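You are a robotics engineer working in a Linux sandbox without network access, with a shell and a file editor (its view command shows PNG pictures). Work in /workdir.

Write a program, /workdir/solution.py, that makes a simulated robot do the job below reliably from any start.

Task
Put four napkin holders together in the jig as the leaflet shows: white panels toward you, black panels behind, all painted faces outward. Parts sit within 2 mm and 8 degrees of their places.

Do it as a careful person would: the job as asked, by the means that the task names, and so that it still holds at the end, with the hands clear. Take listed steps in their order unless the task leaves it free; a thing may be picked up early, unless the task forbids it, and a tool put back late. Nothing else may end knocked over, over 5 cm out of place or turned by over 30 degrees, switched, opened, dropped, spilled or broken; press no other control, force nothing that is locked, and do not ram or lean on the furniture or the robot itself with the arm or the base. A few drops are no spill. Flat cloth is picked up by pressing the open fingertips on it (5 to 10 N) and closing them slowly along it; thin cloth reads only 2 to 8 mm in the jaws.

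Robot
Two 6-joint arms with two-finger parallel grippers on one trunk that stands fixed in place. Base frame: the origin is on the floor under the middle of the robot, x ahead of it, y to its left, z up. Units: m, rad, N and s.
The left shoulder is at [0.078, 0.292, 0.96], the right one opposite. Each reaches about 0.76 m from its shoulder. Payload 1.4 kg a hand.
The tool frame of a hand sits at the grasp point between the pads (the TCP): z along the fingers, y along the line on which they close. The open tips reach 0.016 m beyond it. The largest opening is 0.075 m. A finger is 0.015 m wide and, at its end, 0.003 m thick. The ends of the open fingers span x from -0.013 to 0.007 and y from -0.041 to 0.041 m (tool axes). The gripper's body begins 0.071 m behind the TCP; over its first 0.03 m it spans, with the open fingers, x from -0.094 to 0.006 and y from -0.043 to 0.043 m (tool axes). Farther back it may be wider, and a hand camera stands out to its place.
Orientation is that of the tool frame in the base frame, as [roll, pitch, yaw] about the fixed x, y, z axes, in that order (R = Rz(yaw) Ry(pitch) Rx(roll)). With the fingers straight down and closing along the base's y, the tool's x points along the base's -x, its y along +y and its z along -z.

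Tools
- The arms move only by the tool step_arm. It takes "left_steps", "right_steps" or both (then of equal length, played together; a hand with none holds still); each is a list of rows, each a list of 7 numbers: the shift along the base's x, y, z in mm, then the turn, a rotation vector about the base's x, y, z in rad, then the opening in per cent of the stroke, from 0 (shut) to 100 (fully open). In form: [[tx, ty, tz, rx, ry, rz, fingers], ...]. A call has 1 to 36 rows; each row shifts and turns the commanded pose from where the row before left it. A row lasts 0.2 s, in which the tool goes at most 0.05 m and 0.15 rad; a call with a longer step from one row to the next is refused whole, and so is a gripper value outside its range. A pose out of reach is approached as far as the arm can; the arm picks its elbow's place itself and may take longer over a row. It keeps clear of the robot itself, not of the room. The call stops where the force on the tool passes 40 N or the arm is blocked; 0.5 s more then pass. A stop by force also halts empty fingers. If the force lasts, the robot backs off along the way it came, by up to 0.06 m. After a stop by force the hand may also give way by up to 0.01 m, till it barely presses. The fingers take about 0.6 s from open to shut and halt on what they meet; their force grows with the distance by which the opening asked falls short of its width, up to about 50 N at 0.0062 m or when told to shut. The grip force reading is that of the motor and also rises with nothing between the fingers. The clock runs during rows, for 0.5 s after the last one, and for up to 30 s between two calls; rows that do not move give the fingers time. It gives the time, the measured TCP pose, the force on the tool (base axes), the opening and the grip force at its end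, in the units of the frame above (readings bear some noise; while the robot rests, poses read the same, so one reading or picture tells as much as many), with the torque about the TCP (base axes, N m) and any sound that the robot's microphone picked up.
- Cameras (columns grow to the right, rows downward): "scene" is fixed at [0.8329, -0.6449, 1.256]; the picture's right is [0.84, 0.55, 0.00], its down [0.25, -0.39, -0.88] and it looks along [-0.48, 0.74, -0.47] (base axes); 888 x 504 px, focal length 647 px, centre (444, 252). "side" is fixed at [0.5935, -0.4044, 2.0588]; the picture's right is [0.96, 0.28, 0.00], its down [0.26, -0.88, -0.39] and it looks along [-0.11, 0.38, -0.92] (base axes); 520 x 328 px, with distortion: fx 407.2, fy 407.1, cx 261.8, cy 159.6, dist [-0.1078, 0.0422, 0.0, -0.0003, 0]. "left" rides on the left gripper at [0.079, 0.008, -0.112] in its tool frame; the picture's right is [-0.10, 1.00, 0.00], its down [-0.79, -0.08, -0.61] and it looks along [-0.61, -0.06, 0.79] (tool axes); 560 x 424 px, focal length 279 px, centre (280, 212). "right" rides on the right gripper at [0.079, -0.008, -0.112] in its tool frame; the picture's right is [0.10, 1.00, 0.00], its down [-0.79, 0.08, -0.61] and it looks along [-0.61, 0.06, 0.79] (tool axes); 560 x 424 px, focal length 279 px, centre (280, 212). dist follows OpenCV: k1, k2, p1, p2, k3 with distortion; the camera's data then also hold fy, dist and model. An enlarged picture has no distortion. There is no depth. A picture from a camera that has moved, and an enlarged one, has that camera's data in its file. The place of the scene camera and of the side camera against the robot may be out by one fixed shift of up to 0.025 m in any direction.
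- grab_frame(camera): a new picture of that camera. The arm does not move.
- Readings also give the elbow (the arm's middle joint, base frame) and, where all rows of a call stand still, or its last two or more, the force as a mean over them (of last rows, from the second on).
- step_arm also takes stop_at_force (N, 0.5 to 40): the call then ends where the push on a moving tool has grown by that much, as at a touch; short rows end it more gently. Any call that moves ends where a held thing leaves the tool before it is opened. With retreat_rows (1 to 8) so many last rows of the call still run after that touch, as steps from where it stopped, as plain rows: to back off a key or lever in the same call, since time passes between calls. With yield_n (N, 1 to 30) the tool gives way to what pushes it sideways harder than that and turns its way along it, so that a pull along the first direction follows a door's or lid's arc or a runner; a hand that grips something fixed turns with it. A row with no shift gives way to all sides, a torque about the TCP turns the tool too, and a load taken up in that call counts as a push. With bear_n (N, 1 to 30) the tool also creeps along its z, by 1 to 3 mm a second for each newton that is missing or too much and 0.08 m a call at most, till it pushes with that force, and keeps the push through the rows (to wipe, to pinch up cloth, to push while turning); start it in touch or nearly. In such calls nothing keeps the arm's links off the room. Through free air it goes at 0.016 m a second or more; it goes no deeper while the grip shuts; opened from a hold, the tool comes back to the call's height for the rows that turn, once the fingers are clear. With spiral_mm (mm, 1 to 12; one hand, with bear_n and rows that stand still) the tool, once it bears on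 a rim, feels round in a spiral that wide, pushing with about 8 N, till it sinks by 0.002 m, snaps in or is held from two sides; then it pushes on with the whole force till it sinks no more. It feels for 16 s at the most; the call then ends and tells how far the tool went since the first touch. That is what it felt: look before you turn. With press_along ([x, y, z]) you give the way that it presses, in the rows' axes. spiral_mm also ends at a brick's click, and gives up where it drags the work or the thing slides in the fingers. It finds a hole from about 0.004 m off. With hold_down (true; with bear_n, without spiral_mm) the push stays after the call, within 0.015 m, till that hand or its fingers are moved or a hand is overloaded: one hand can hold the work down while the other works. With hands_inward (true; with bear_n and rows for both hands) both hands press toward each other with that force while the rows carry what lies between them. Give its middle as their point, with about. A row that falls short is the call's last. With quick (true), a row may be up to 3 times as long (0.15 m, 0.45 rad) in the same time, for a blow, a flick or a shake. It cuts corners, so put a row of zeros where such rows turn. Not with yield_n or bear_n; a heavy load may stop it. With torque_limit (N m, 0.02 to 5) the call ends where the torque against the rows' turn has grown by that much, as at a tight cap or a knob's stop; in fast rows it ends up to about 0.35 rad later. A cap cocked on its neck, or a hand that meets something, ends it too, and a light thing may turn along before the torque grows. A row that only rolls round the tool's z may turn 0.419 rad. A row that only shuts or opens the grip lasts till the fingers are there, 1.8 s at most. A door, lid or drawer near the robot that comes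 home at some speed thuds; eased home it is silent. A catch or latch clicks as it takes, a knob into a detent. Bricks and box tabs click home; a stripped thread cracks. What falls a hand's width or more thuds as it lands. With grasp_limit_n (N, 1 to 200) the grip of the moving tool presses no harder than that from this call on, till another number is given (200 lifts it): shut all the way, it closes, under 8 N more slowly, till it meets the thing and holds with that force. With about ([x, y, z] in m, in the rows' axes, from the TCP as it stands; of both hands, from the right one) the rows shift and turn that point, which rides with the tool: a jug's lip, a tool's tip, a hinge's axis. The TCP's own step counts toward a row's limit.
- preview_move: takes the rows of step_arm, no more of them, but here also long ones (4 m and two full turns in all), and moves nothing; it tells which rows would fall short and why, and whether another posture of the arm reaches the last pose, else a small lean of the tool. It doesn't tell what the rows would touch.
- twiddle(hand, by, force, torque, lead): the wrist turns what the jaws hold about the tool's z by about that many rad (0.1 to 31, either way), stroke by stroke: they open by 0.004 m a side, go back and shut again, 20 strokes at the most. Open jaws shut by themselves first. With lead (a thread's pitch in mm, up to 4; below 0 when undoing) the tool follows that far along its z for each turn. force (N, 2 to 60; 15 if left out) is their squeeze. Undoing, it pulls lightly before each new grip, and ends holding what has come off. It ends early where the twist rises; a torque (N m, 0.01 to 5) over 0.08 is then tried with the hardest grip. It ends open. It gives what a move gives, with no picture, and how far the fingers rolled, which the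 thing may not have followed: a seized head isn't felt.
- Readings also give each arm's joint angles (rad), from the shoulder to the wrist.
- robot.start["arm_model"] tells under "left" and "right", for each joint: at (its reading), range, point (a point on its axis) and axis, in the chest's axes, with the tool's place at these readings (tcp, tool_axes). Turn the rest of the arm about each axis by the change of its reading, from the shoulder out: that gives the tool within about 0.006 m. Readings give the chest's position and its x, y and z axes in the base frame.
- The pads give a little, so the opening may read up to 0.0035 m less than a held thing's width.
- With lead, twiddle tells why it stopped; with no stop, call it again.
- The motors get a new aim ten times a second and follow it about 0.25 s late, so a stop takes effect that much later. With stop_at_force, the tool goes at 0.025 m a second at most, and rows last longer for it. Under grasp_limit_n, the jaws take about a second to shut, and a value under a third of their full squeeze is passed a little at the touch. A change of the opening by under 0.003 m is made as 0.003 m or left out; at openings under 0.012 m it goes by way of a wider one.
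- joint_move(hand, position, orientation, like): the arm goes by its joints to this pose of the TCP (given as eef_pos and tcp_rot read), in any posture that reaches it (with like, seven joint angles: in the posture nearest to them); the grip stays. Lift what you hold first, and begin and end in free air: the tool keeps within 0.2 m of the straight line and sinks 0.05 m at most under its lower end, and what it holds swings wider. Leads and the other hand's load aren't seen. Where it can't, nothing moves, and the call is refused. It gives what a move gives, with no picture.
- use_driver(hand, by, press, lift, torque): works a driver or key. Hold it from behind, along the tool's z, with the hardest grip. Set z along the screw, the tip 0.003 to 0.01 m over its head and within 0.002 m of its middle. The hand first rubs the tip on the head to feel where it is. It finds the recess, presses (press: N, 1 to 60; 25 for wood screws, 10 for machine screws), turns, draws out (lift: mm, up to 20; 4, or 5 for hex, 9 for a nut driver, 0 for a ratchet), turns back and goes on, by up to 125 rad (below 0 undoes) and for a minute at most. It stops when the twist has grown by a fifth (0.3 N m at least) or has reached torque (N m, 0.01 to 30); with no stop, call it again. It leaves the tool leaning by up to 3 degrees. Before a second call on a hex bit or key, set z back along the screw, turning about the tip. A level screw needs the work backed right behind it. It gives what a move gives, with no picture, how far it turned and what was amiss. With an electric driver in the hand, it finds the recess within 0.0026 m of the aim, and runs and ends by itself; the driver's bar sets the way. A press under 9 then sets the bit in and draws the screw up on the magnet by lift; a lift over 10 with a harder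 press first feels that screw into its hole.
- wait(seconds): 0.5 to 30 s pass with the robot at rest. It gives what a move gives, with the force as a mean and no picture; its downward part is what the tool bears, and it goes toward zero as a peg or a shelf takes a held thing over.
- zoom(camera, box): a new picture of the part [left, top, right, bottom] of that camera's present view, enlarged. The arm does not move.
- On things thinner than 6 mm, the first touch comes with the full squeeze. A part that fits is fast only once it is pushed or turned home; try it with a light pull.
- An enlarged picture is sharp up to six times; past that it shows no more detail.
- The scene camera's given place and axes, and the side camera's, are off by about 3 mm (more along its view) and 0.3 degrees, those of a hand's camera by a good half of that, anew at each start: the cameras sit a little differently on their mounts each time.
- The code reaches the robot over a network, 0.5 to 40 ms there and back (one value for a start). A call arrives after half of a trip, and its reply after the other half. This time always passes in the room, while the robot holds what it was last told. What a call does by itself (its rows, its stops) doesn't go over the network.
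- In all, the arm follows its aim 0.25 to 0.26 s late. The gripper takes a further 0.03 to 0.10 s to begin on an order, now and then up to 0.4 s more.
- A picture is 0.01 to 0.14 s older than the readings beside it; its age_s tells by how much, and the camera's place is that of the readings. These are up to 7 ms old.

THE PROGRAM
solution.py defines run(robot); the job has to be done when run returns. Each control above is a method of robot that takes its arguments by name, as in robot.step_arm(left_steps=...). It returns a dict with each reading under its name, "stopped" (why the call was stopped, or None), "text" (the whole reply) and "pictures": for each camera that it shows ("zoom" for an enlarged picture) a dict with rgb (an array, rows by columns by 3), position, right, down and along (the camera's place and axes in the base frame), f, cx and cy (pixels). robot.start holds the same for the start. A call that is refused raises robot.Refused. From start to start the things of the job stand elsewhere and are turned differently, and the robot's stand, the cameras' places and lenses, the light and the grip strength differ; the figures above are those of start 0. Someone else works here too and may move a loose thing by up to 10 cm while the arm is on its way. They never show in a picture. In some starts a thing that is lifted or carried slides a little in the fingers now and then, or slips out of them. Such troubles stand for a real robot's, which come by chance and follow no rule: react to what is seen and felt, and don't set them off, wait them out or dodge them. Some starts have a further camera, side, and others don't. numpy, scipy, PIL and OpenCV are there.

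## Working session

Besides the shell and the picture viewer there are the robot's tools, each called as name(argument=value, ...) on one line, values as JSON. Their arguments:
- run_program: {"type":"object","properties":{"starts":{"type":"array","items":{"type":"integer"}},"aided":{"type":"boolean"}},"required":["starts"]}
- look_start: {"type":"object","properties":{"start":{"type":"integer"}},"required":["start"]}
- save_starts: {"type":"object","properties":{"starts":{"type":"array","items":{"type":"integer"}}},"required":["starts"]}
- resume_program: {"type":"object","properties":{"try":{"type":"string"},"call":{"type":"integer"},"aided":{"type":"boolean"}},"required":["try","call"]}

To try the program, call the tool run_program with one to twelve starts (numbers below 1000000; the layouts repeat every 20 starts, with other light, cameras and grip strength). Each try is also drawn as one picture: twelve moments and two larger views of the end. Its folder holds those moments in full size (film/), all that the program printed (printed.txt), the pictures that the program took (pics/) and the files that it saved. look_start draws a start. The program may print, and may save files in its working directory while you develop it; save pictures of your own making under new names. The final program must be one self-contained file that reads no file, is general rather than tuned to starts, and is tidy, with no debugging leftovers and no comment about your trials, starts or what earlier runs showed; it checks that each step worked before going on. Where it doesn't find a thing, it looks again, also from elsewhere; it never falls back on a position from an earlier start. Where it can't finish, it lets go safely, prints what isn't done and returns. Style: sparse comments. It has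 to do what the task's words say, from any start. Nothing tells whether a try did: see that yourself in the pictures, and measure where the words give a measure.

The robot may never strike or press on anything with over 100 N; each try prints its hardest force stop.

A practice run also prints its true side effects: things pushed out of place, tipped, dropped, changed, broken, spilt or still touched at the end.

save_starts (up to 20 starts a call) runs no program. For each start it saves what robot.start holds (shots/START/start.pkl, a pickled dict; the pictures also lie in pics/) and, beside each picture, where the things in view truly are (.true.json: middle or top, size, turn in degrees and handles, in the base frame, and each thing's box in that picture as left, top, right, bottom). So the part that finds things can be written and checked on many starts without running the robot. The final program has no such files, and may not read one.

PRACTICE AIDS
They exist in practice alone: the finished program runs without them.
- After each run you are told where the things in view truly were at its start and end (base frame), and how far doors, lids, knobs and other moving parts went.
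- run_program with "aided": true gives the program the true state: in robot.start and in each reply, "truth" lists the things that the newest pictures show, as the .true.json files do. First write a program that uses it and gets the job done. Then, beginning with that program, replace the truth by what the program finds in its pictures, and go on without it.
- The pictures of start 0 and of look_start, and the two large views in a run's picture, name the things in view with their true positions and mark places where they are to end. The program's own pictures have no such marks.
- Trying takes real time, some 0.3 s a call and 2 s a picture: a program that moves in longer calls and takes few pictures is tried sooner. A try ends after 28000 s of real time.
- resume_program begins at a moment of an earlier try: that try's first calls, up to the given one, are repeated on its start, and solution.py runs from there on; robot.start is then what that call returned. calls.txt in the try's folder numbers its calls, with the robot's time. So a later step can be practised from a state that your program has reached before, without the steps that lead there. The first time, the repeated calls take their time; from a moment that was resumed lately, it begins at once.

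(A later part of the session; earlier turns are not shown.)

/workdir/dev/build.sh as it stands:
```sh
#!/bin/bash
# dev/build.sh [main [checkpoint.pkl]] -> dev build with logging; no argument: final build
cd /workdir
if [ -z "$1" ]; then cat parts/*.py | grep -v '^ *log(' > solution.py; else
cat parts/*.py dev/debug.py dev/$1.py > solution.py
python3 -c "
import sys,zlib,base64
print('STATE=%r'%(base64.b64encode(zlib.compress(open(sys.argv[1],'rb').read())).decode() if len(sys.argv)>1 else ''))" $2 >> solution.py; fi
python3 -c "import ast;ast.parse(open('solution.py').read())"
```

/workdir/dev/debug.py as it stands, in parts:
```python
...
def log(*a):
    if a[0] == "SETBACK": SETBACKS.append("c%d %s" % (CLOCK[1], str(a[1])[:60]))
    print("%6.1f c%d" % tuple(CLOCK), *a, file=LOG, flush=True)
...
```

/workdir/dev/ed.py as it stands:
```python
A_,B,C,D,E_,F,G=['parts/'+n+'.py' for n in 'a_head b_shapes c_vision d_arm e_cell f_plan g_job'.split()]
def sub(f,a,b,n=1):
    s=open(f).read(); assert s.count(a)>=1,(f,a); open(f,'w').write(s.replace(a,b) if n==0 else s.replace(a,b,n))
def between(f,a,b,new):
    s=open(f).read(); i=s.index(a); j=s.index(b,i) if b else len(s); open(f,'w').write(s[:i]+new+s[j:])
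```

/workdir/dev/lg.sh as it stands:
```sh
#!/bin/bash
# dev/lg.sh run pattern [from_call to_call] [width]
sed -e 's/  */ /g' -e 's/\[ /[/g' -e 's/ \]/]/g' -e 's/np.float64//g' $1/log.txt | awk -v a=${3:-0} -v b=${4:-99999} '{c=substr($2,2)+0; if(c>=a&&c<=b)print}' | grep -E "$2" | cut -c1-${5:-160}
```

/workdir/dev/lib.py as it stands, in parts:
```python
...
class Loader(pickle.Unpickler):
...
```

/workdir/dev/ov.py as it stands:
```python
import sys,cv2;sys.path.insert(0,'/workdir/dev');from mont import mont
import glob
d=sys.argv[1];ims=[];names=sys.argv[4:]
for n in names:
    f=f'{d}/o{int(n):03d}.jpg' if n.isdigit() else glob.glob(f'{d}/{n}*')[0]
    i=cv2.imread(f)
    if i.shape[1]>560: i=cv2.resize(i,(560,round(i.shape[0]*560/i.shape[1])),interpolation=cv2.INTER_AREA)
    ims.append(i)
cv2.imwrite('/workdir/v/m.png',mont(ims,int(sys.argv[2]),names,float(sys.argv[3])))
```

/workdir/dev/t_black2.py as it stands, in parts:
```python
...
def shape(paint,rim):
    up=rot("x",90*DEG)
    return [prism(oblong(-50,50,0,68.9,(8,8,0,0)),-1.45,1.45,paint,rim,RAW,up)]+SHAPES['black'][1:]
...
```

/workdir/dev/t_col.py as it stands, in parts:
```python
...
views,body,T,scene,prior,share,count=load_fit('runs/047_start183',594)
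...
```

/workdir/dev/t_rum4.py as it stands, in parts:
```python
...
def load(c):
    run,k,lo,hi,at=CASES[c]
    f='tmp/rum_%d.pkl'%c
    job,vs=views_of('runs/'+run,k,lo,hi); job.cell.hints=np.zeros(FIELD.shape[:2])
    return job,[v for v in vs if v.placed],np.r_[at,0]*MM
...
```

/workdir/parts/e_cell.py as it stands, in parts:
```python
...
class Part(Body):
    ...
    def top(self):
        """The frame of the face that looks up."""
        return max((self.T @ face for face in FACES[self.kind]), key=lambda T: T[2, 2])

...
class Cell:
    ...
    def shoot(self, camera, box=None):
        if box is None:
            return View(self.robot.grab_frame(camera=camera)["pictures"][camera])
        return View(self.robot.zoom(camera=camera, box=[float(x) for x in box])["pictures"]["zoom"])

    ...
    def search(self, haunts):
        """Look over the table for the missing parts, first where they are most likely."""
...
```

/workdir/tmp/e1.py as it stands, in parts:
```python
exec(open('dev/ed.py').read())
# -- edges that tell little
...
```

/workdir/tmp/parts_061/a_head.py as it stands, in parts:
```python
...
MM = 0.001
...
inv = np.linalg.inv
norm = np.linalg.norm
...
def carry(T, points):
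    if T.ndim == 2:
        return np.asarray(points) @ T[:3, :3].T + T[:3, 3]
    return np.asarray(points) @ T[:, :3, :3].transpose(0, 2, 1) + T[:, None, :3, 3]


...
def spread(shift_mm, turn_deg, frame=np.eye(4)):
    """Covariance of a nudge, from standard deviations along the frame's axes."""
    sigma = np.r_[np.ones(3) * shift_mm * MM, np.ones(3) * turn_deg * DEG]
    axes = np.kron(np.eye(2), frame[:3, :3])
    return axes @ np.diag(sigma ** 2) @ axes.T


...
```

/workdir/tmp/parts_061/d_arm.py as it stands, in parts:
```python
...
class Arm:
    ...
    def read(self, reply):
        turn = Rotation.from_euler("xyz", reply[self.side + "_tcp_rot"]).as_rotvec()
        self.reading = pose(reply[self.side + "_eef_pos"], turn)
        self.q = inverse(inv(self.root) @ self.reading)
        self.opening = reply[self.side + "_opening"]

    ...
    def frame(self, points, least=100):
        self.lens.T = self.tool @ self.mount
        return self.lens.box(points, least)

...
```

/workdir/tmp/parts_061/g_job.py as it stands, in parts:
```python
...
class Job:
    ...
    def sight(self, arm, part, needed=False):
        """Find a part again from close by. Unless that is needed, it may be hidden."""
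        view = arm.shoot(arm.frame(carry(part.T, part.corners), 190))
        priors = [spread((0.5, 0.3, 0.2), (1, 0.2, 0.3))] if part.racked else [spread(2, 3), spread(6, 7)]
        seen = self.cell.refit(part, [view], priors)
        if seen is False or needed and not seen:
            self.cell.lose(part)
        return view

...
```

```bash
cd /workdir && dev/lg.sh runs/064_start448 "." 136 156 250 | grep -v CHECKPOINT | grep -v "0.00 0 moved"; dev/lg.sh runs/064_start468 " r [0-9]|fit" 138 144 250
```

```text
 259.7 c136 r 46 cmd [132.1 459.1 -229.1 40.8 -8.3 36.] got [117.1 470.3 -228.8 41.7 -6.4 36.] F [-1. -0. 1.] open 69.9 e0.60/0.84 
 260.6 c137 r 2 cmd [1.5 0.5 -1.2 0.3 0.1 0.1] got [1.1 1. -1.1 0.6 0. 0.] F [-0. 1. 0.] open 69.9 e0.60/0.84 
 260.6 c138 cam r138 0.79 220 [-1.37 -2.31 0.16 0.23 -0.17 -0.23] o169
 260.6 c139 fit base ['r139z'] 0.81 187 moved [0.17 0.57 0.12 -0.3 2.36 -0.1] at [342.54 77.65 19.2 16.48 20.15 77.47] o170
 260.6 c139 fit base ['r139z'] 0.82 189 moved [-0.2 -0.72 0.16 0.04 -0.04 -0.04] at [342.75 78.44 18.86 16.49 20.09 77.44] o171
 263.2 c140 r 5 cmd [1.6 2.6 -29.1 -0.6 2.6 0.] got [0.5 2.5 -29.9 -1. 2.8 0.1] F [-1. -3. 0.] open 69.9 e0.48/0.71 
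 263.2 c141 fit base ['r141z'] 0.77 141 moved [2.55 -0.65 -0.25 -0.04 -0.08 -0.19] at [345.3 77.79 18.62 16.43 20.01 77.26] o172
 264.8 c142 r 4 cmd [3.6 -0.1 -0. 0.1 -0.2 -0.1] got [3.9 0.2 0.8 0.3 -0.2 -0.] F [-1. -2. 0.] open 69.9 e0.45/0.69 
 264.8 c143 fit base ['r143z'] 0.76 141 moved [0.01 -0.09 0.09 0.01 0.05 0.1] at [345.3 77.7 18.71 16.46 20.07 77.35] o173
 266.9 c144 r 7 cmd [-0. -0.3 -16.6 -0. -0. -0.] got [0.9 0.6 -17.3 0.1 0. 0.] F [-1. -2. 0.] open 69.9 e0.43/0.67 {'stop_at_force': 28}
 266.9 c145 fit base ['r145z'] 0.43 78 moved [-0.3 0.34 0.4 0.97 -0.21 -0.07] at [345. 78.04 19.11 17.13 19.24 77.51] o174
 266.9 c145 fit base ['r145z'] 0.55 108 moved [-3.14 -9.34 1.44 -0.71 -0.16 -3.38] at [342.16 68.36 20.15 16.23 19.78 73.9] o175
 268.7 c146 r 4 cmd [-0.6 -0.7 0.3 -0.1 -0. -0.] got [-0.2 -0. 0.1 0.2 -0.2 0.1] F [0. 1. 1.] open 69.9 e0.45/0.69 {'stop_at_force': 28}
 268.7 c147 fit base ['r147z'] 0.75 126 moved [-2.77 -5.96 -1.22 -2.58 0.48 -1.04] at [342.54 71.74 17.49 14.79 21.99 75.73] o176
 270.5 c148 r 5 cmd [-4.5 -6.1 1.4 -3. 0.6 -1.1] got [-3.8 -5.6 0.6 -2.8 0.2 -1.4] F [0. 1. -1.] open 69.9 e0.47/0.71 {'stop_at_force': 28}
 270.5 c149 fit base ['r149z'] 0.54 55 moved [-0.51 7.83 0.28 1.12 -0.18 1.77] at [342.03 79.56 17.77 15.32 21.41 77.74] o177
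 270.5 c149 fit base ['r149z'] 0.82 87 moved [-0.48 -2.69 0.44 0.27 -0.21 0.03] at [342.05 69.05 17.93 14.87 21.65 75.84] o178
 270.5 c149 GRIP err [1.03 3.32 -1.3 -0.12 -0.22 -0.17]
 272.4 c150 r 3 cmd [0. 0. 0. 0. 0. 0.] got [1.7 -1.4 -1.2 -0.4 -0.3 -0.2] F [1. 1. 0.] open 0.0 e0.47/0.70 
 273.7 c151 r 3 cmd [0. 0. 0. 0. 0. 0.] got [-3.2 1.3 1.7 0.3 0.7 0.2] F [2. 1. 1.] open 9.9 e0.47/0.71 
 273.7 c151 SETBACK the right hand did not get the base part
 276.0 c152 r 9 cmd [0.1 0.1 44.9 -0. 0. 0.] got [-0.6 0.5 41.8 -0.3 0.1 0.] F [-0. -0. -0.] open 9.9 e0.42/0.66 
 276.0 c153 cam s153 0.90 330 [21.14 11.27 -11.61 -0.18 -0.28 0.39] o179
 283.2 c154 r 31 cmd [-9.4 -0.4 61.6 -7.1 56.2 -88.7] got [-8.4 -1.8 65.4 4.2 60. -85.4] F [-0. -1. -0.] open 9.9 e0.61/0.84 
 284.1 c155 r 2 cmd [-0.6 1.3 -1.6 0.1 -0.2 -0.3] got [-1.1 0.8 -0.8 -0. 0. -0.3] F [1. 1. -0.] open 9.9 e0.61/0.85 
 284.1 c156 cam r156 0.91 182 [-0.07 -0.94 -1.71 -0.17 0.11 -0.1] o180
 284.1 c156 fit base ['r156'] 0.96 98 moved [4.06 0.51 -4.06 -4.28 17. 4.64] at [353.9 83.3 15.94 11.84 16.37 103.75] o181
 284.1 c156 fit base ['r156'] 0.96 98 moved [-0.27 -0. 0.45 0.13 0.18 0.09] at [353.63 83.29 16.39 12.09 16.39 103.85] o182
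 284.1 c156 fit base ['r156'] 0.96 98 moved [-0.07 0.07 0.01 0.01 -0.02 -0.01] at [354.09 83.63 15.4 12.09 16.37 103.85] o183
 284.1 c156 CHOOSE base [354.09 83.63 15.4 12.09 16.37 103.85] [(48.9)] None
 284.1 c156 DRAG base
 284.1 c156 STROKE right draw [344.98 44.05 36.63 -107.33 70.23 24.25] [4.17 -23.64 0.] to [356.87 67.88 15.38 12.24 15.91 103.93]
 256.9 c138 fit base ['r138z'] 0.78 148 moved [-2.74 -7.15 1. -0.14 -0.05 -0.19] at [341.99 71.06 19.33 16.25 19.99 77.13] o155
 258.6 c139 r 5 cmd [-2.3 -7.6 -0.2 -0.2 -0. -0.2] got [-2.2 -6.8 -0.7 0.4 -0.3 0.4] F [-4. -3. 0.] open 70.0 e0.46/0.69 {'stop_at_force': 28}
 258.6 c140 fit base ['r140z'] 0.90 167 moved [-0.9 -2.79 0.6 0.64 0.2 1.03] at [341.09 68.27 19.92 16.78 19.92 78.25] o156
 260.2 c141 r 4 cmd [-0.1 -3.7 0.3 0. 0.4 0.3] got [1.4 -3.8 -0.2 -0.4 0.4 -0.] F [1. 1. 0.] open 70.0 e0.46/0.70 {'stop_at_force': 28}
 260.2 c142 fit base ['r142z'] 0.91 165 moved [1.21 -0.51 -0.25 -0.65 -0.24 -1.15] at [342.3 67.76 19.68 16.24 19.94 77.01] o157
 262.0 c143 r 3 cmd [0. 0. 0. 0. 0. 0.] got [2.2 -1.2 -1.3 -0.1 -0.5 -0.4] F [0. 1. 0.] open 0.0 e0.48/0.72 
 263.3 c144 r 3 cmd [0. 0. 0. 0. 0. 0.] got [-1.1 -0.4 -0. -0.3 0.6 -0.1] F [0. 0. 0.] open 9.9 e0.47/0.71 
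```

```bash
cd /workdir && python3 dev/ov.py runs/064_start448 3 0.8 171 173 174 175 177 178; cp v/m.png v/m1.png; dev/lg.sh runs/064_start468 " r [0-9]|fit|cam" 128 138 250 | grep -v "0.00 0 moved"
```

```text
 248.6 c128 r 2 cmd [0.5 0.4 0.1 0.3 0.2 0.2] got [0.3 0.7 0.6 0.5 0.3 0.4] F [-1. -2. 0.] open 70.0 e0.40/0.64 
 248.6 c129 cam r129 0.87 283 [-1.89 -2.02 -0.48 0.34 -0.37 0.01] o149
 248.6 c130 fit base ['r130z'] 0.79 172 moved [0.63 1.27 -0.07 0.63 0.46 -0.07] at [342.52 78.09 18.89 16.44 19.99 77.58] o150
 248.6 c130 fit base ['r130z'] 0.80 173 moved [-0.05 -0.47 0.05 -0.04 -0.02 0.03] at [342.48 77.61 18.95 16.39 20.01 77.59] o151
 251.5 c131 r 6 cmd [2.4 1.6 -30.4 0.1 0.6 -0.2] got [1.8 0.5 -31.5 -0.2 0.8 -0.1] F [-2. -1. -0.] open 70.0 e0.35/0.58 
 251.5 c132 fit base ['r132z'] 0.76 140 moved [2.1 0. -0.32 0.05 -0.06 -0.24] at [344.58 77.62 18.63 16.42 19.88 77.38] o152
 253.1 c133 r 4 cmd [2.4 1.1 0.3 0.2 -0.1 -0.2] got [2.1 1.6 -1. 0.3 -0.1 -0.4] F [-4. -3. -0.] open 70.0 e0.33/0.57 
 253.1 c134 fit base ['r134z'] 0.74 137 moved [0.14 0.71 -0.02 -0.07 0.04 -0.01] at [344.72 78.33 18.61 16.39 19.96 77.35] o153
 254.7 c135 r 4 cmd [0.5 0.5 1.2 -0. -0. 0.] got [1.1 1.1 2.2 0.2 -0.2 -0.] F [-2. -2. 1.] open 70.0 e0.31/0.55 
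 254.7 c136 fit base ['r136z'] 0.74 139 moved [0.01 -0.12 -0.29 -0.02 0.01 -0.01] at [344.73 78.21 18.32 16.38 19.98 77.34] o154
 256.9 c137 r 7 cmd [-0.2 -0.2 -16.7 -0.2 0.1 0.] got [-0.9 0. -15.2 -0.1 0.1 0.1] F [-1. -1. 1.] open 70.0 e0.30/0.54 {'stop_at_force': 28}
 256.9 c138 fit base ['r138z'] 0.78 148 moved [-2.74 -7.15 1. -0.14 -0.05 -0.19] at [341.99 71.06 19.33 16.25 19.99 77.13] o155
```

View /workdir/v/m1.png

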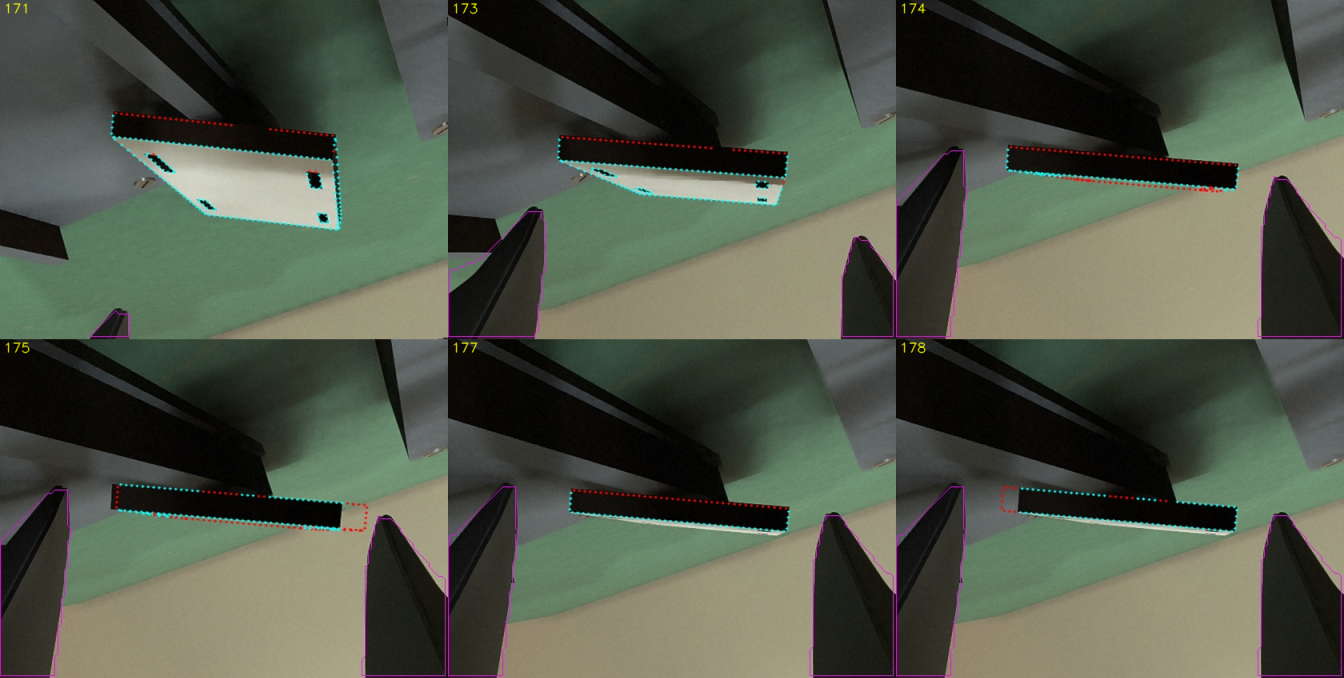

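```bash
cd /workdir && python3 -c "
import json,glob
for s in (0,8):
    for t in json.load(open(glob.glob(f'shots/{s}/pics/*scene*true.json')[0])):
        if 'base' in str(t)[:60] or 'white panel' in str(t)[:60]: print(t)
" | cut -c1-250 | head -12; sed -n 60,179p parts/b_shapes.py; grep -n "0055\|2\.75\|0175\|5\.5" parts/*.py
```

```text
    return [[(sx * x, sy * y) for x, y in ring][::sx * sy] for sx in (1, -1) for sy in (1, -1)]


def hull(*boxes):
    """The convex hull of boxes, each given by its x, y and z values in millimetres."""
    corners = np.vstack([grid(*box).T for box in boxes]) * MM
    shell = ConvexHull(corners)
    normals = np.unique(shell.equations[:, :3].round(6), axis=0)
    return Solid(corners[shell.vertices], normals, [METAL] * len(normals))


def moved(solid, T):
    return Solid(carry(T, solid.corners), solid.normals @ T[:3, :3].T, solid.colours, solid.edges)


def skin(solid, spacing):
    """Points along the edges and face diagonals of a solid."""
    faces = ConvexHull(solid.corners).simplices
    pairs = {tuple(sorted(pair)) for face in faces for pair in itertools.combinations(face, 2)}
    lines = [np.linspace(*solid.corners[[a, b]], 2 + int(norm(solid.corners[a] - solid.corners[b]) / spacing))[1:-1]
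             for a, b in sorted(pairs)]
    return np.vstack([solid.corners] + lines)


def station_solids():
    solids = [prism(oblong(-135, 135, -95, 95, [7] * 4), 0, 12.2, HOLLOW, CHAR)]
    rims = [oblong(-13.5, 13.5, -95, 95), oblong(-47, 47, -20.5, 20.5), *mirrors(oblong(-47, 47, 71.5, 95))[:2],
            *mirrors(oblong(81, 135, 71.5, 95, (7, 0, 0, 0))), *mirrors(oblong(81, 135, -20.5, 20.5))[::2],
            *mirrors(oblong(114.5, 135, -71.5, 71.5))[::2]]
    solids += [prism(ring, 12.2, 16, WOOD, CHAR) for ring in rims]
    # The rims show their edges on the pockets' floor, but are solid right down to the table.
    for rim in solids[1:]:
        rim.offsets[-2] = rim.low[2] = 0
    solids += [prism(ring, 0, 18.9, GREY, CHAR) for ring in mirrors(oblong(167.5, 292.5, -90, 90, [5] * 4))[::2]]
    solids += [prism(ring, 18.9, 18.92, SLOT, SLOT) for y in (24, 72)
               for ring in mirrors(oblong(179, 281, y - 1.6, y + 1.6))]
    solids += [prism(ring, 0, 3, GREY, CHAR) for ring in mirrors(oblong(330, 420, -85, 85, [3] * 4))[::2]]
    solids += [prism(ring, 3, 14.9, GREY, CHAR) for x in (332, 412) for ring in mirrors(oblong(x, x + 6, -83, 83))[::2]]
    return solids


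def base_solids():
    """Origin in the middle of the painted top."""
    slots = [prism(ring, z, z + 0.02, SLOT, SLOT, frame=frame)
             for z, frame in ((0, np.eye(4)), (5.1, rot("x", math.pi)))
             for ring in mirrors(oblong(18.85, 37.15, 18.5, 21.5))]
    return [prism(oblong(-50, 50, -25.1, 25.1), -5.1, 0, WHITE, CHAR, WOOD)] + slots


def panel_solids(colour):
    """Origin in the middle of the lower edge, painted face towards -y."""
    upright = rot("x", 90 * DEG)
    tabs = [prism(oblong(x - 9, x + 9, -5.1, 0), -1.45, 1.45, WOOD, WOOD, WOOD, upright) for x in (-28, 28)]
    return [prism(oblong(-50, 50, 0, 68.9, (8, 8, 0, 0)), -1.45, 1.45, PAINT[colour], RIM, WOOD, upright)] + tabs


def leaflet_solids(half_width=210):
    """Origin in the middle of the front foot."""
    sideways = rot("z", 90 * DEG) @ rot("x", 90 * DEG)
    wedge = prism([(0, 0), (193, 0), (134, 265)], -half_width, half_width, GREEN, PAPER, GREEN, sideways)
    wedge.edges = wedge.edges[np.any(wedge.edges[:, 2:] == 2, axis=1)]
    return [wedge]


def fingertip_solids(opening):
    half = opening / MM / 2 + 0.2
    roots, ends = oblong(-23, 6, half + 0.2, half + 6.3), oblong(-5.3, 5.6, half, half + 3.1)
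    return [prism(root, -4, 16, METAL, METAL, top_ring=end) for root, end in zip(mirrors(roots)[:2], mirrors(ends))]


@functools.cache
def finger_solids(opening):
    sections = [((-6.5, 5.6), 3.2, 16), ((-27, 6.5), 8, -6), ((-47, 7), 24, -24), ((-60, 7), 34, -36),
                ((-93, 7), 34, (-42, -60))]
    solids = []
    for side in (1, -1):
        tip, neck, waist, heel, plate = ((xs, side * (opening / MM / 2 + np.array([0, thick])), zs)
                                         for xs, thick, zs in sections)
        solids += [hull(tip, neck), hull(neck, waist), hull(waist, heel, plate)]
    return solids


SHAPES = {"base": base_solids(), "white": panel_solids("white"), "black": panel_solids("black")}
SKINS = {kind: np.vstack([skin(solid, 25 * MM) for solid in solids if not solid.marking])
         for kind, solids in SHAPES.items()}
# The middles of the painted and the raw face, z outward.
FACES = {"base": [np.eye(4), shift(z=-0.0055) @ rot("x", math.pi)],
         "white": [shift(0, side * 0.00145, 0.0345) @ rot("x", -side * 90 * DEG) for side in (-1, 1)]}
FACES["black"] = FACES["white"]
PALM = [hull(((-95, 7), (-44, 44), (-60, -101))), hull(((-80, -8), (-36, 36), (-101, -166))),
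        hull(((76, 106), (-22, 22), (-112, -144))), hull(((-8, 80), (-16, 16), (-118, -140)))]
LINKS = [hull(((-35, 35), (-48, 48), (-40, 298))),
         hull(((-35, 35), (-40, 40), (-35, 35)), (-85, (-30, 30), (-10, 40)), ((-32, 32), (-36, 36), (220, 284))),
         hull(((-32, 32), (-40, 40), (-106, -42)), ((-90, 34), (-34, 34), (-32, 32)))]
TRUNK = [hull(((-70, 158), (-432, 432), (-162, -98))), hull(((-35, 35), (-35, 35), (-98, 900))),
         hull(((-90, 90), (-90, 90), (-900, -162))),
         *(hull(((-5, 125), (y - 65, y + 65), (-98, 45))) for y in (-300, 300))]


def clearance(points, margins, bodies, enough=20 * MM):
    """For each row of points, the least room to the table and the bodies beyond the points' margins."""
    flat, need = points.reshape(-1, 3), np.broadcast_to(margins, points.shape[:2]).ravel()
    room = np.minimum(flat[:, 2] - need, enough)
    x, y, z = np.ascontiguousarray(flat.T)
    reach = np.max(margins) + enough
    for body in bodies:
        corners = carry(body.T, body.corners)
        low, high = corners.min(0) - reach, corners.max(0) + reach
        near = np.flatnonzero((z < high[2]) & (x > low[0]) & (x < high[0])
                              & (y > low[1]) & (y < high[1]) & (z > low[2]))
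        local = carry(inv(body.T), flat[near])
        for solid in body.solids:
            if len(near) and not solid.marking:
                beyond = np.maximum(np.maximum(solid.low - local, local - solid.high), 0)
                outside = np.sqrt(np.einsum("nk,nk->n", beyond, beyond))
                close = np.flatnonzero(outside < reach)
                distance = (local[close] @ solid.normals.T - solid.offsets).max(1)
                distance = np.where(outside[close] > 0, np.maximum(distance, outside[close]), distance)
                room[near[close]] = np.minimum(room[near[close]], distance - need[near[close]])
    return room.reshape(points.shape[:2]).min(1)
parts/b_shapes.py:146:FACES = {"base": [np.eye(4), shift(z=-0.0055) @ rot("x", math.pi)],
parts/e_cell.py:15:        self.half = np.array([50, 25, 2.75] if kind == "base" else [50, 34.5, 1.45]) * MM
parts/f_plan.py:276:        spots = shift(x, y, 0.0055) @ rot("z", yaw)
parts/f_plan.py:353:        tips = carry(tools, grid((-0.0055, 0.0055), (-0.003, 0.003), (0.016, 0.01)).T)
parts/g_job.py:28:        rows = [[Place(f"{row} {side}", "base", shift(x, y, 0.0175))
parts/g_job.py:88:        if amiss(arm.tool, tool(0)) > 5.5 * MM or not by_faces and (arm.tool - tool(0))[2, 3] > 2.8 * MM:
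parts/g_job.py:201:        corners = CORNERS * [0.05, 0.025, 0] - [0, 0, 0.0055]
```

```bash
cd /workdir && python3 - <<'E'
exec(open('dev/ed.py').read())
sub(G, '''        view = arm.shoot(arm.frame(carry(part.T, part.corners), 190))
        priors = [spread((0.5''', '''        view = arm.shoot(arm.frame(carry(part.T, part.corners), 190))
        # Seen edge on, a lying part tells its distance worse than the arm's readings do.
        if not needed and part.top[2, 2] > 0.8 and abs((inv(part.top) @ view.T)[2, 3]) < 0.01:
            return view
        priors = [spread((0.5''')
E
cat > dev/t_edge.py <<'E'
exec(open('dev/lib.py').read())
import re
# how far close-up fits of lying bases jump, by the camera's height over the face
rows=[]
for run in sorted(glob.glob('runs/05[2-8]_*')+glob.glob('runs/064_*')):
    if not os.path.exists(run+'/log.txt'): continue
    mode=None
    for l in open(run+'/log.txt'):
        m=re.search(r' c\d+ (PICK|DRAG|HOLD|SETBACK|CHOOSE|INSERT)',l)
        if m: mode=m[1]
        m=re.search(r"fit base \['[lr]\d+z'\] (\S+) (\d+) moved \[([^\]]*)\].* o(\d+)",l)
        if m and mode in('PICK','DRAG'):
            try: views, covers, body, T, scene, prior, share, count = Loader(open(f'{run}/f{int(m[4]):04d}.pkl','rb')).load()
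            except Exception as e: continue
            if abs(prior[0,0]**.5-.002)>1e-4 or prior[2,2]<1e-6: continue
            after=body.T; body.T=T; h=(inv(body.top)@views[0].T)[2,3]/MM; ray=(body.top-views[0].T)[:3,3]; ray/=norm(ray)
            rows.append((h,(after-T)[:3,3]@ray/MM,share))
r=np.array(rows)
for a,b in zip((-99,-10,0,5,10,15,20,30,50),(-10,0,5,10,15,20,30,50,300)):
    k=(r[:,0]>=a)&(r[:,0]<b)
    if k.any(): print(a,b,k.sum(),'median %.1f p5 %.1f p95 %.1f'%(np.median(r[k,1]),*np.percentile(r[k,1],[5,95])))
E
python3 dev/t_edge.py
```

```text
-10 0 6 median 0.2 p5 -5.2 p95 5.5
0 5 10 median -3.0 p5 -7.8 p95 2.3
5 10 4 median -1.6 p5 -3.5 p95 0.1
10 15 16 median -0.1 p5 -2.4 p95 0.9
15 20 25 median 0.2 p5 -1.9 p95 1.6
20 30 19 median -1.4 p5 -4.8 p95 1.0
30 50 100 median 0.1 p5 -1.8 p95 2.6
50 300 638 median -0.0 p5 -1.3 p95 1.4
```

```bash
cd /workdir && python3 - <<'E'
import glob,cv2,numpy as np
fs=sorted(glob.glob('runs/062_start428/pics/*scene*.png')); print(len(fs),[f.split('/')[-1][:4] for f in fs])
ims=[]
for f in fs:
    im=cv2.imread(f); h,w=im.shape[:2]; c=cv2.resize(im[int(.62*h):int(.92*h),int(.55*w):int(.8*w)],(330,226),interpolation=cv2.INTER_CUBIC); cv2.putText(c,f.split('/')[-1][:3],(3,16),0,.6,(0,255,255),1); ims.append(c)
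while len(ims)%4: ims.append(0*ims[0])
cv2.imwrite('v/m.png',np.vstack([np.hstack(ims[i:i+4]) for i in range(0,len(ims),4)]))
E
```

```text
21 ['000_', '001_', '017_', '197_', '217_', '233_', '254_', '273_', '292_', '314_', '332_', '358_', '376_', '391_', '412_', '432_', '454_', '458_', '462_', '466_', '470_']
```

View /workdir/v/m.png

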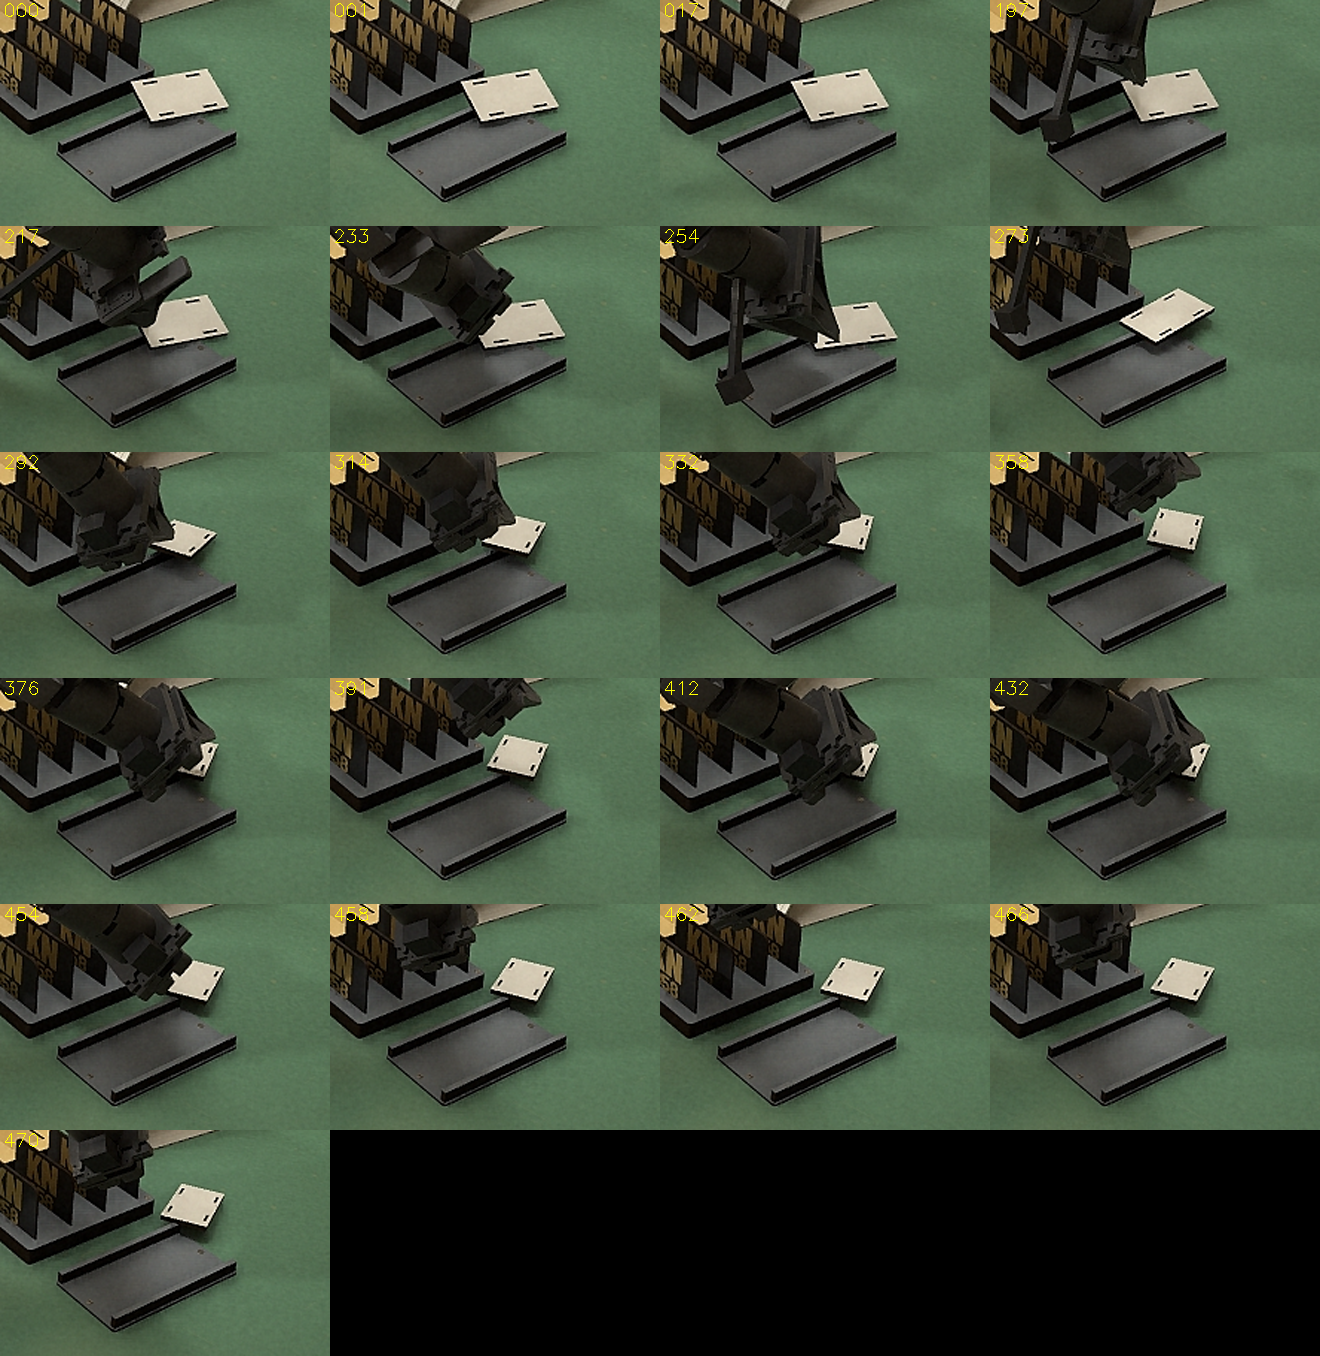

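```bash
cd /workdir && dev/build.sh main_b && grep -c "Seen edge on" solution.py
```

```text
1
```

run_program(starts=[448,468,488,508,442,447,451,459])

```text
start 448: the program ran to its end; ended at 357 s after 196 calls; force stops 0; side effects: none; picture: runs/065_start448/film.png
truly, at the start (base frame, m): white panel middle [0.221, 0.193, 0.783], turned -45.0 degrees; white panel middle [0.255, 0.227, 0.783], turned -45.0 degrees; white panel middle [0.289, 0.261, 0.783], turned -45.0 degrees; white panel middle [0.323, 0.295, 0.783], turned -45.0 degrees; white base middle [0.307, 0.067, 0.757], turned -162.0 degrees; white base middle [0.303, 0.396, 0.743], turned -46.0 degrees; black panel middle [0.546, -0.133, 0.783], turned -45.0 degrees; black panel middle [0.58, -0.099, 0.783], turned -45.0 degrees; black panel middle [0.614, -0.065, 0.783], turned -45.0 degrees; black panel middle [0.648, -0.031, 0.783], turned -45.0 degrees; white base middle [0.443, 0.033, 0.759], turned 170.0 degrees; white base middle [0.731, -0.106, 0.757], turned -145.0 degrees; leaflet middle [0.591, 0.261, 0.873], turned -50.0 degrees
truly, at the end (base frame, m): white panel middle [0.221, 0.193, 0.783], turned -45.0 degrees; white panel middle [0.255, 0.227, 0.783], turned -45.0 degrees; white panel middle [0.289, 0.261, 0.783], turned -45.0 degrees; white panel middle [0.323, 0.295, 0.783], turned -45.0 degrees; white base middle [0.357, 0.094, 0.755], turned 135.0 degrees; white base middle [0.447, 0.003, 0.755], turned -45.0 degrees; black panel middle [0.546, -0.133, 0.783], turned -45.0 degrees; black panel middle [0.58, -0.099, 0.783], turned -45.0 degrees; black panel middle [0.614, -0.065, 0.783], turned -45.0 degrees; black panel middle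 [0.648, -0.031, 0.783], turned -45.0 degrees; white base middle [0.423, 0.159, 0.755], turned 135.0 degrees; white base middle [0.513, 0.069, 0.755], turned 135.0 degrees; leaflet middle [0.591, 0.261, 0.873], turned -50.0 degrees
DONE
cpu 54 setbacks: []

start 468: the program ran to its end; ended at 353 s after 188 calls; force stops 0; side effects: none; picture: runs/065_start468/film.png
truly, at the start (base frame, m): white panel middle [0.221, 0.193, 0.783], turned -45.0 degrees; white panel middle [0.255, 0.227, 0.783], turned -45.0 degrees; white panel middle [0.289, 0.261, 0.783], turned -45.0 degrees; white panel middle [0.323, 0.295, 0.783], turned -45.0 degrees; white base middle [0.307, 0.067, 0.757], turned -162.0 degrees; white base middle [0.302, 0.396, 0.743], turned -46.0 degrees; black panel middle [0.546, -0.132, 0.783], turned -45.0 degrees; black panel middle [0.58, -0.098, 0.783], turned -45.0 degrees; black panel middle [0.614, -0.064, 0.783], turned -45.0 degrees; black panel middle [0.648, -0.031, 0.783], turned -45.0 degrees; white base middle [0.443, 0.033, 0.759], turned 170.0 degrees; white base middle [0.731, -0.105, 0.757], turned -145.0 degrees; leaflet middle [0.591, 0.261, 0.873], turned -50.0 degrees
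truly, at the end (base frame, m): white panel middle [0.221, 0.193, 0.783], turned -45.0 degrees; white panel middle [0.255, 0.227, 0.783], turned -45.0 degrees; white panel middle [0.289, 0.261, 0.783], turned -45.0 degrees; white panel middle [0.323, 0.295, 0.783], turned -45.0 degrees; white base middle [0.357, 0.095, 0.755], turned 135.0 degrees; white base middle [0.448, 0.003, 0.755], turned -45.0 degrees; black panel middle [0.546, -0.132, 0.783], turned -45.0 degrees; black panel middle [0.58, -0.098, 0.783], turned -45.0 degrees; black panel middle [0.614, -0.064, 0.783], turned -45.0 degrees; black panel middle [0.648, -0.031, 0.783], turned -45.0 degrees; white base middle [0.422, 0.159, 0.755], turned 135.0 degrees; white base middle [0.513, 0.068, 0.755], turned 135.0 degrees; leaflet middle [0.591, 0.261, 0.873], turned -50.0 degrees
DONE
cpu 54 setbacks: []

start 488: the program ran to its end; ended at 359 s after 194 calls; force stops 0; side effects: none; picture: runs/065_start488/film.png
truly, at the start (base frame, m): white panel middle [0.221, 0.193, 0.783], turned -45.0 degrees; white panel middle [0.255, 0.227, 0.783], turned -45.0 degrees; white panel middle [0.289, 0.261, 0.783], turned -45.0 degrees; white panel middle [0.323, 0.295, 0.783], turned -45.0 degrees; white base middle [0.307, 0.067, 0.757], turned -162.0 degrees; white base middle [0.302, 0.396, 0.743], turned -46.0 degrees; black panel middle [0.546, -0.132, 0.783], turned -45.0 degrees; black panel middle [0.58, -0.098, 0.783], turned -45.0 degrees; black panel middle [0.614, -0.064, 0.783], turned -45.0 degrees; black panel middle [0.648, -0.031, 0.783], turned -45.0 degrees; white base middle [0.443, 0.033, 0.759], turned 170.0 degrees; white base middle [0.731, -0.105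, 0.757], turned -145.0 degrees; leaflet middle [0.591, 0.261, 0.873], turned -50.0 degrees
truly, at the end (base frame, m): white panel middle [0.221, 0.193, 0.783], turned -45.0 degrees; white panel middle [0.255, 0.227, 0.783], turned -45.0 degrees; white panel middle [0.289, 0.261, 0.783], turned -45.0 degrees; white panel middle [0.323, 0.295, 0.783], turned -45.0 degrees; white base middle [0.358, 0.094, 0.755], turned 135.0 degrees; white base middle [0.448, 0.003, 0.755], turned -45.0 degrees; black panel middle [0.546, -0.132, 0.783], turned -45.0 degrees; black panel middle [0.58, -0.098, 0.783], turned -45.0 degrees; black panel middle [0.614, -0.064, 0.783], turned -45.0 degrees; black panel middle [0.648, -0.031, 0.783], turned -45.0 degrees; white base middle [0.423, 0.159, 0.755], turned 135.0 degrees; white base middle [0.513, 0.069, 0.755], turned 135.0 degrees; leaflet middle [0.591, 0.261, 0.873], turned -50.0 degrees
DONE
cpu 56 setbacks: []

start 508: the program ran to its end; ended at 374 s after 215 calls; force stops 0; side effects: none; picture: runs/065_start508/film.png
truly, at the start (base frame, m): white panel middle [0.221, 0.193, 0.783], turned -45.0 degrees; white panel middle [0.255, 0.227, 0.783], turned -45.0 degrees; white panel middle [0.289, 0.261, 0.783], turned -45.0 degrees; white panel middle [0.323, 0.295, 0.783], turned -45.0 degrees; white base middle [0.307, 0.067, 0.757], turned -162.0 degrees; white base middle [0.303, 0.396, 0.743], turned -46.0 degrees; black panel middle [0.546, -0.133, 0.783], turned -45.0 degrees; black panel middle [0.58, -0.099, 0.783], turned -45.0 degrees; black panel middle [0.614, -0.065, 0.783], turned -45.0 degrees; black panel middle [0.648, -0.031, 0.783], turned -45.0 degrees; white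 base middle [0.443, 0.033, 0.759], turned 170.0 degrees; white base middle [0.731, -0.106, 0.757], turned -145.0 degrees; leaflet middle [0.591, 0.261, 0.873], turned -50.0 degrees
truly, at the end (base frame, m): white panel middle [0.221, 0.193, 0.783], turned -45.0 degrees; white panel middle [0.255, 0.227, 0.783], turned -45.0 degrees; white panel middle [0.289, 0.261, 0.783], turned -45.0 degrees; white panel middle [0.323, 0.295, 0.783], turned -45.0 degrees; white base middle [0.357, 0.093, 0.755], turned 135.0 degrees; white base middle [0.448, 0.003, 0.755], turned -45.0 degrees; black panel middle [0.546, -0.133, 0.783], turned -45.0 degrees; black panel middle [0.58, -0.099, 0.783], turned -45.0 degrees; black panel middle [0.614, -0.065, 0.783], turned -45.0 degrees; black panel middle [0.648, -0.031, 0.783], turned -45.0 degrees; white base middle [0.423, 0.159, 0.755], turned 135.0 degrees; white base middle [0.513, 0.069, 0.755], turned 135.0 degrees; leaflet middle [0.591, 0.261, 0.873], turned -50.0 degrees
DONE
cpu 59 setbacks: []

start 442: the program ran to its end; ended at 657 s after 346 calls; force stops 4, the hardest at 40 N; side effects: none; picture: runs/065_start442/film.png
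truly, at the start (base frame, m): white panel middle [0.257, 0.158, 0.783], turned -45.0 degrees; white panel middle [0.291, 0.192, 0.783], turned -45.0 degrees; white panel middle [0.325, 0.226, 0.783], turned -45.0 degrees; white panel middle [0.358, 0.26, 0.783], turned -45.0 degrees; white base middle [0.437, 0.162, 0.759], turned -116.0 degrees; white base middle [0.354, 0.347, 0.743], turned -23.0 degrees; black panel middle [0.582, -0.168, 0.783], turned -45.0 degrees; black panel middle [0.616, -0.134, 0.783], turned -45.0 degrees; black panel middle [0.649, -0.1, 0.783], turned -45.0 degrees; black panel middle [0.683, -0.066, 0.783], turned -45.0 degrees; white base middle [0.559, -0.26, 0.743], turned -125.0 degrees; white base middle [0.719, -0.305, 0.756], turned -87.0 degrees; leaflet middle [0.688, 0.185, 0.873], turned -52.0 degrees
truly, at the end (base frame, m): white panel middle [0.257, 0.158, 0.783], turned -45.0 degrees; white panel middle [0.291, 0.192, 0.783], turned -45.0 degrees; white panel middle [0.325, 0.226, 0.783], turned -45.0 degrees; white panel middle [0.358, 0.26, 0.783], turned -45.0 degrees; white base middle [0.393, 0.059, 0.755], turned 135.0 degrees; white base middle [0.457, 0.123, 0.755], turned -45.0 degrees; black panel middle [0.582, -0.168, 0.783], turned -45.0 degrees; black panel middle [0.616, -0.134, 0.783], turned -45.0 degrees; black panel middle [0.649, -0.1, 0.783], turned -45.0 degrees; black panel middle [0.683, -0.066, 0.783], turned -45.0 degrees; white base middle [0.483, -0.033, 0.755], turned 135.0 degrees; white base middle [0.549, 0.033, 0.755], turned -45.0 degrees
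DONE
cpu 117 setbacks: ['c222 the right arm is held back', 'c236 the right arm was stopped on its way: stopped in row 18 (rig']

start 447: the program ran to its end; ended at 577 s after 284 calls; force stops 0; side effects: none; picture: runs/065_start447/film.png
truly, at the start (base frame, m): white panel middle [0.393, -0.07, 0.783], turned -90.0 degrees; white panel middle [0.441, -0.07, 0.783], turned -90.0 degrees; white panel middle [0.489, -0.07, 0.783], turned -90.0 degrees; white panel middle [0.537, -0.07, 0.783], turned -90.0 degrees; white base middle [0.602, 0.063, 0.743], turned -112.0 degrees; white base middle [0.511, 0.075, 0.758], turned -92.0 degrees; black panel middle [0.392, -0.53, 0.783], turned -90.0 degrees; black panel middle [0.44, -0.53, 0.783], turned -90.0 degrees; black panel middle [0.488, -0.53, 0.783], turned -90.0 degrees; black panel middle [0.536, -0.53, 0.783], turned -90.0 degrees; white base middle [0.415, -0.758, 0.751], turned -91.0 degrees; white base middle [0.59, -0.693, 0.751], turned -169.0 degrees
truly, at the end (base frame, m): white panel middle [0.393, -0.07, 0.783], turned -90.0 degrees; white panel middle [0.441, -0.07, 0.783], turned -90.0 degrees; white panel middle [0.489, -0.07, 0.783], turned -90.0 degrees; white panel middle [0.537, -0.07, 0.783], turned -90.0 degrees; white base middle [0.512, -0.365, 0.755], turned 90.0 degrees; white base middle [0.419, -0.236, 0.755], turned -90.0 degrees; black panel middle [0.392, -0.53, 0.783], turned -90.0 degrees; black panel middle [0.44, -0.53, 0.783], turned -90.0 degrees; black panel middle [0.488, -0.53, 0.783], turned -90.0 degrees; black panel middle [0.536, -0.53, 0.783], turned -90.0 degrees; white base middle [0.511, -0.236, 0.755], turned 90.0 degrees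; white base middle [0.419, -0.364, 0.755], turned 90.0 degrees
DONE
cpu 115 setbacks: ['c39 a base part is no longer where it was', 'c102 a base part is no longer where it was']

start 451: the program ran to its end; ended at 437 s after 227 calls; force stops 0; side effects: none; picture: runs/065_start451/film.png
truly, at the start (base frame, m): white panel middle [0.257, 0.158, 0.783], turned -45.0 degrees; white panel middle [0.291, 0.192, 0.783], turned -45.0 degrees; white panel middle [0.325, 0.226, 0.783], turned -45.0 degrees; white panel middle [0.358, 0.26, 0.783], turned -45.0 degrees; white base middle [0.506, 0.185, 0.743], turned 138.0 degrees; white base middle [0.317, 0.363, 0.752], turned -131.0 degrees; black panel middle [0.582, -0.168, 0.783], turned -45.0 degrees; black panel middle [0.616, -0.134, 0.783], turned -45.0 degrees; black panel middle [0.649, -0.1, 0.783], turned -45.0 degrees; black panel middle [0.683, -0.066, 0.783], turned -45.0 degrees; white base middle [0.78, -0.207, 0.754], turned -142.0 degrees; white base middle [0.497, -0.1, 0.759], turned -140.0 degrees; leaflet middle [0.64, 0.307, 0.873], turned -49.0 degrees
truly, at the end (base frame, m): white panel middle [0.257, 0.158, 0.783], turned -45.0 degrees; white panel middle [0.291, 0.192, 0.783], turned -45.0 degrees; white panel middle [0.325, 0.226, 0.783], turned -45.0 degrees; white panel middle [0.358, 0.26, 0.783], turned -45.0 degrees; white base middle [0.549, 0.033, 0.755], turned 135.0 degrees; white base middle [0.457, 0.124, 0.755], turned 135.0 degrees; black panel middle [0.582, -0.168, 0.783], turned -45.0 degrees; black panel middle [0.616, -0.134, 0.783], turned -45.0 degrees; black panel middle [0.649, -0.1, 0.783], turned -45.0 degrees; black panel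 middle [0.683, -0.066, 0.783], turned -45.0 degrees; white base middle [0.483, -0.033, 0.755], turned -45.0 degrees; white base middle [0.392, 0.058, 0.755], turned 135.0 degrees; leaflet middle [0.64, 0.307, 0.873], turned -49.0 degrees
DONE
cpu 80 setbacks: []

start 459: the program ran to its end; ended at 557 s after 300 calls; force stops 0; side effects: none; picture: runs/065_start459/film.png
truly, at the start (base frame, m): white panel middle [0.257, 0.158, 0.783], turned -45.0 degrees; white panel middle [0.291, 0.192, 0.783], turned -45.0 degrees; white panel middle [0.324, 0.226, 0.783], turned -45.0 degrees; white panel middle [0.358, 0.26, 0.783], turned -45.0 degrees; white base middle [0.436, 0.117, 0.759], turned -99.0 degrees; white base middle [0.237, 0.344, 0.758], turned -46.0 degrees; black panel middle [0.582, -0.168, 0.783], turned -45.0 degrees; black panel middle [0.616, -0.134, 0.783], turned -45.0 degrees; black panel middle [0.65, -0.1, 0.783], turned -45.0 degrees; black panel middle [0.683, -0.066, 0.783], turned -45.0 degrees; white base middle [0.495, -0.075, 0.759], turned 173.0 degrees; white base middle [0.804, -0.26, 0.751], turned 69.0 degrees; leaflet middle [0.582, 0.251, 0.873], turned -37.0 degrees
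truly, at the end (base frame, m): white panel middle [0.257, 0.158, 0.783], turned -45.0 degrees; white panel middle [0.291, 0.192, 0.783], turned -45.0 degrees; white panel middle [0.324, 0.226, 0.783], turned -45.0 degrees; white panel middle [0.358, 0.26, 0.783], turned -45.0 degrees; white base middle [0.392, 0.058, 0.755], turned -45.0 degrees; white base middle [0.457, 0.124, 0.755], turned -45.0 degrees; black panel middle [0.582, -0.168, 0.783], turned -45.0 degrees; black panel middle [0.616, -0.134, 0.783], turned -45.0 degrees; black panel middle [0.65, -0.1, 0.783], turned -45.0 degrees; black panel middle [0.683, -0.066, 0.783], turned -45.0 degrees; white base middle [0.483, -0.032, 0.755], turned 135.0 degrees; white base middle [0.549, 0.033, 0.755], turned -45.0 degrees; leaflet middle [0.582, 0.251, 0.873], turned -37.0 degrees
DONE
cpu 98 setbacks: []
```

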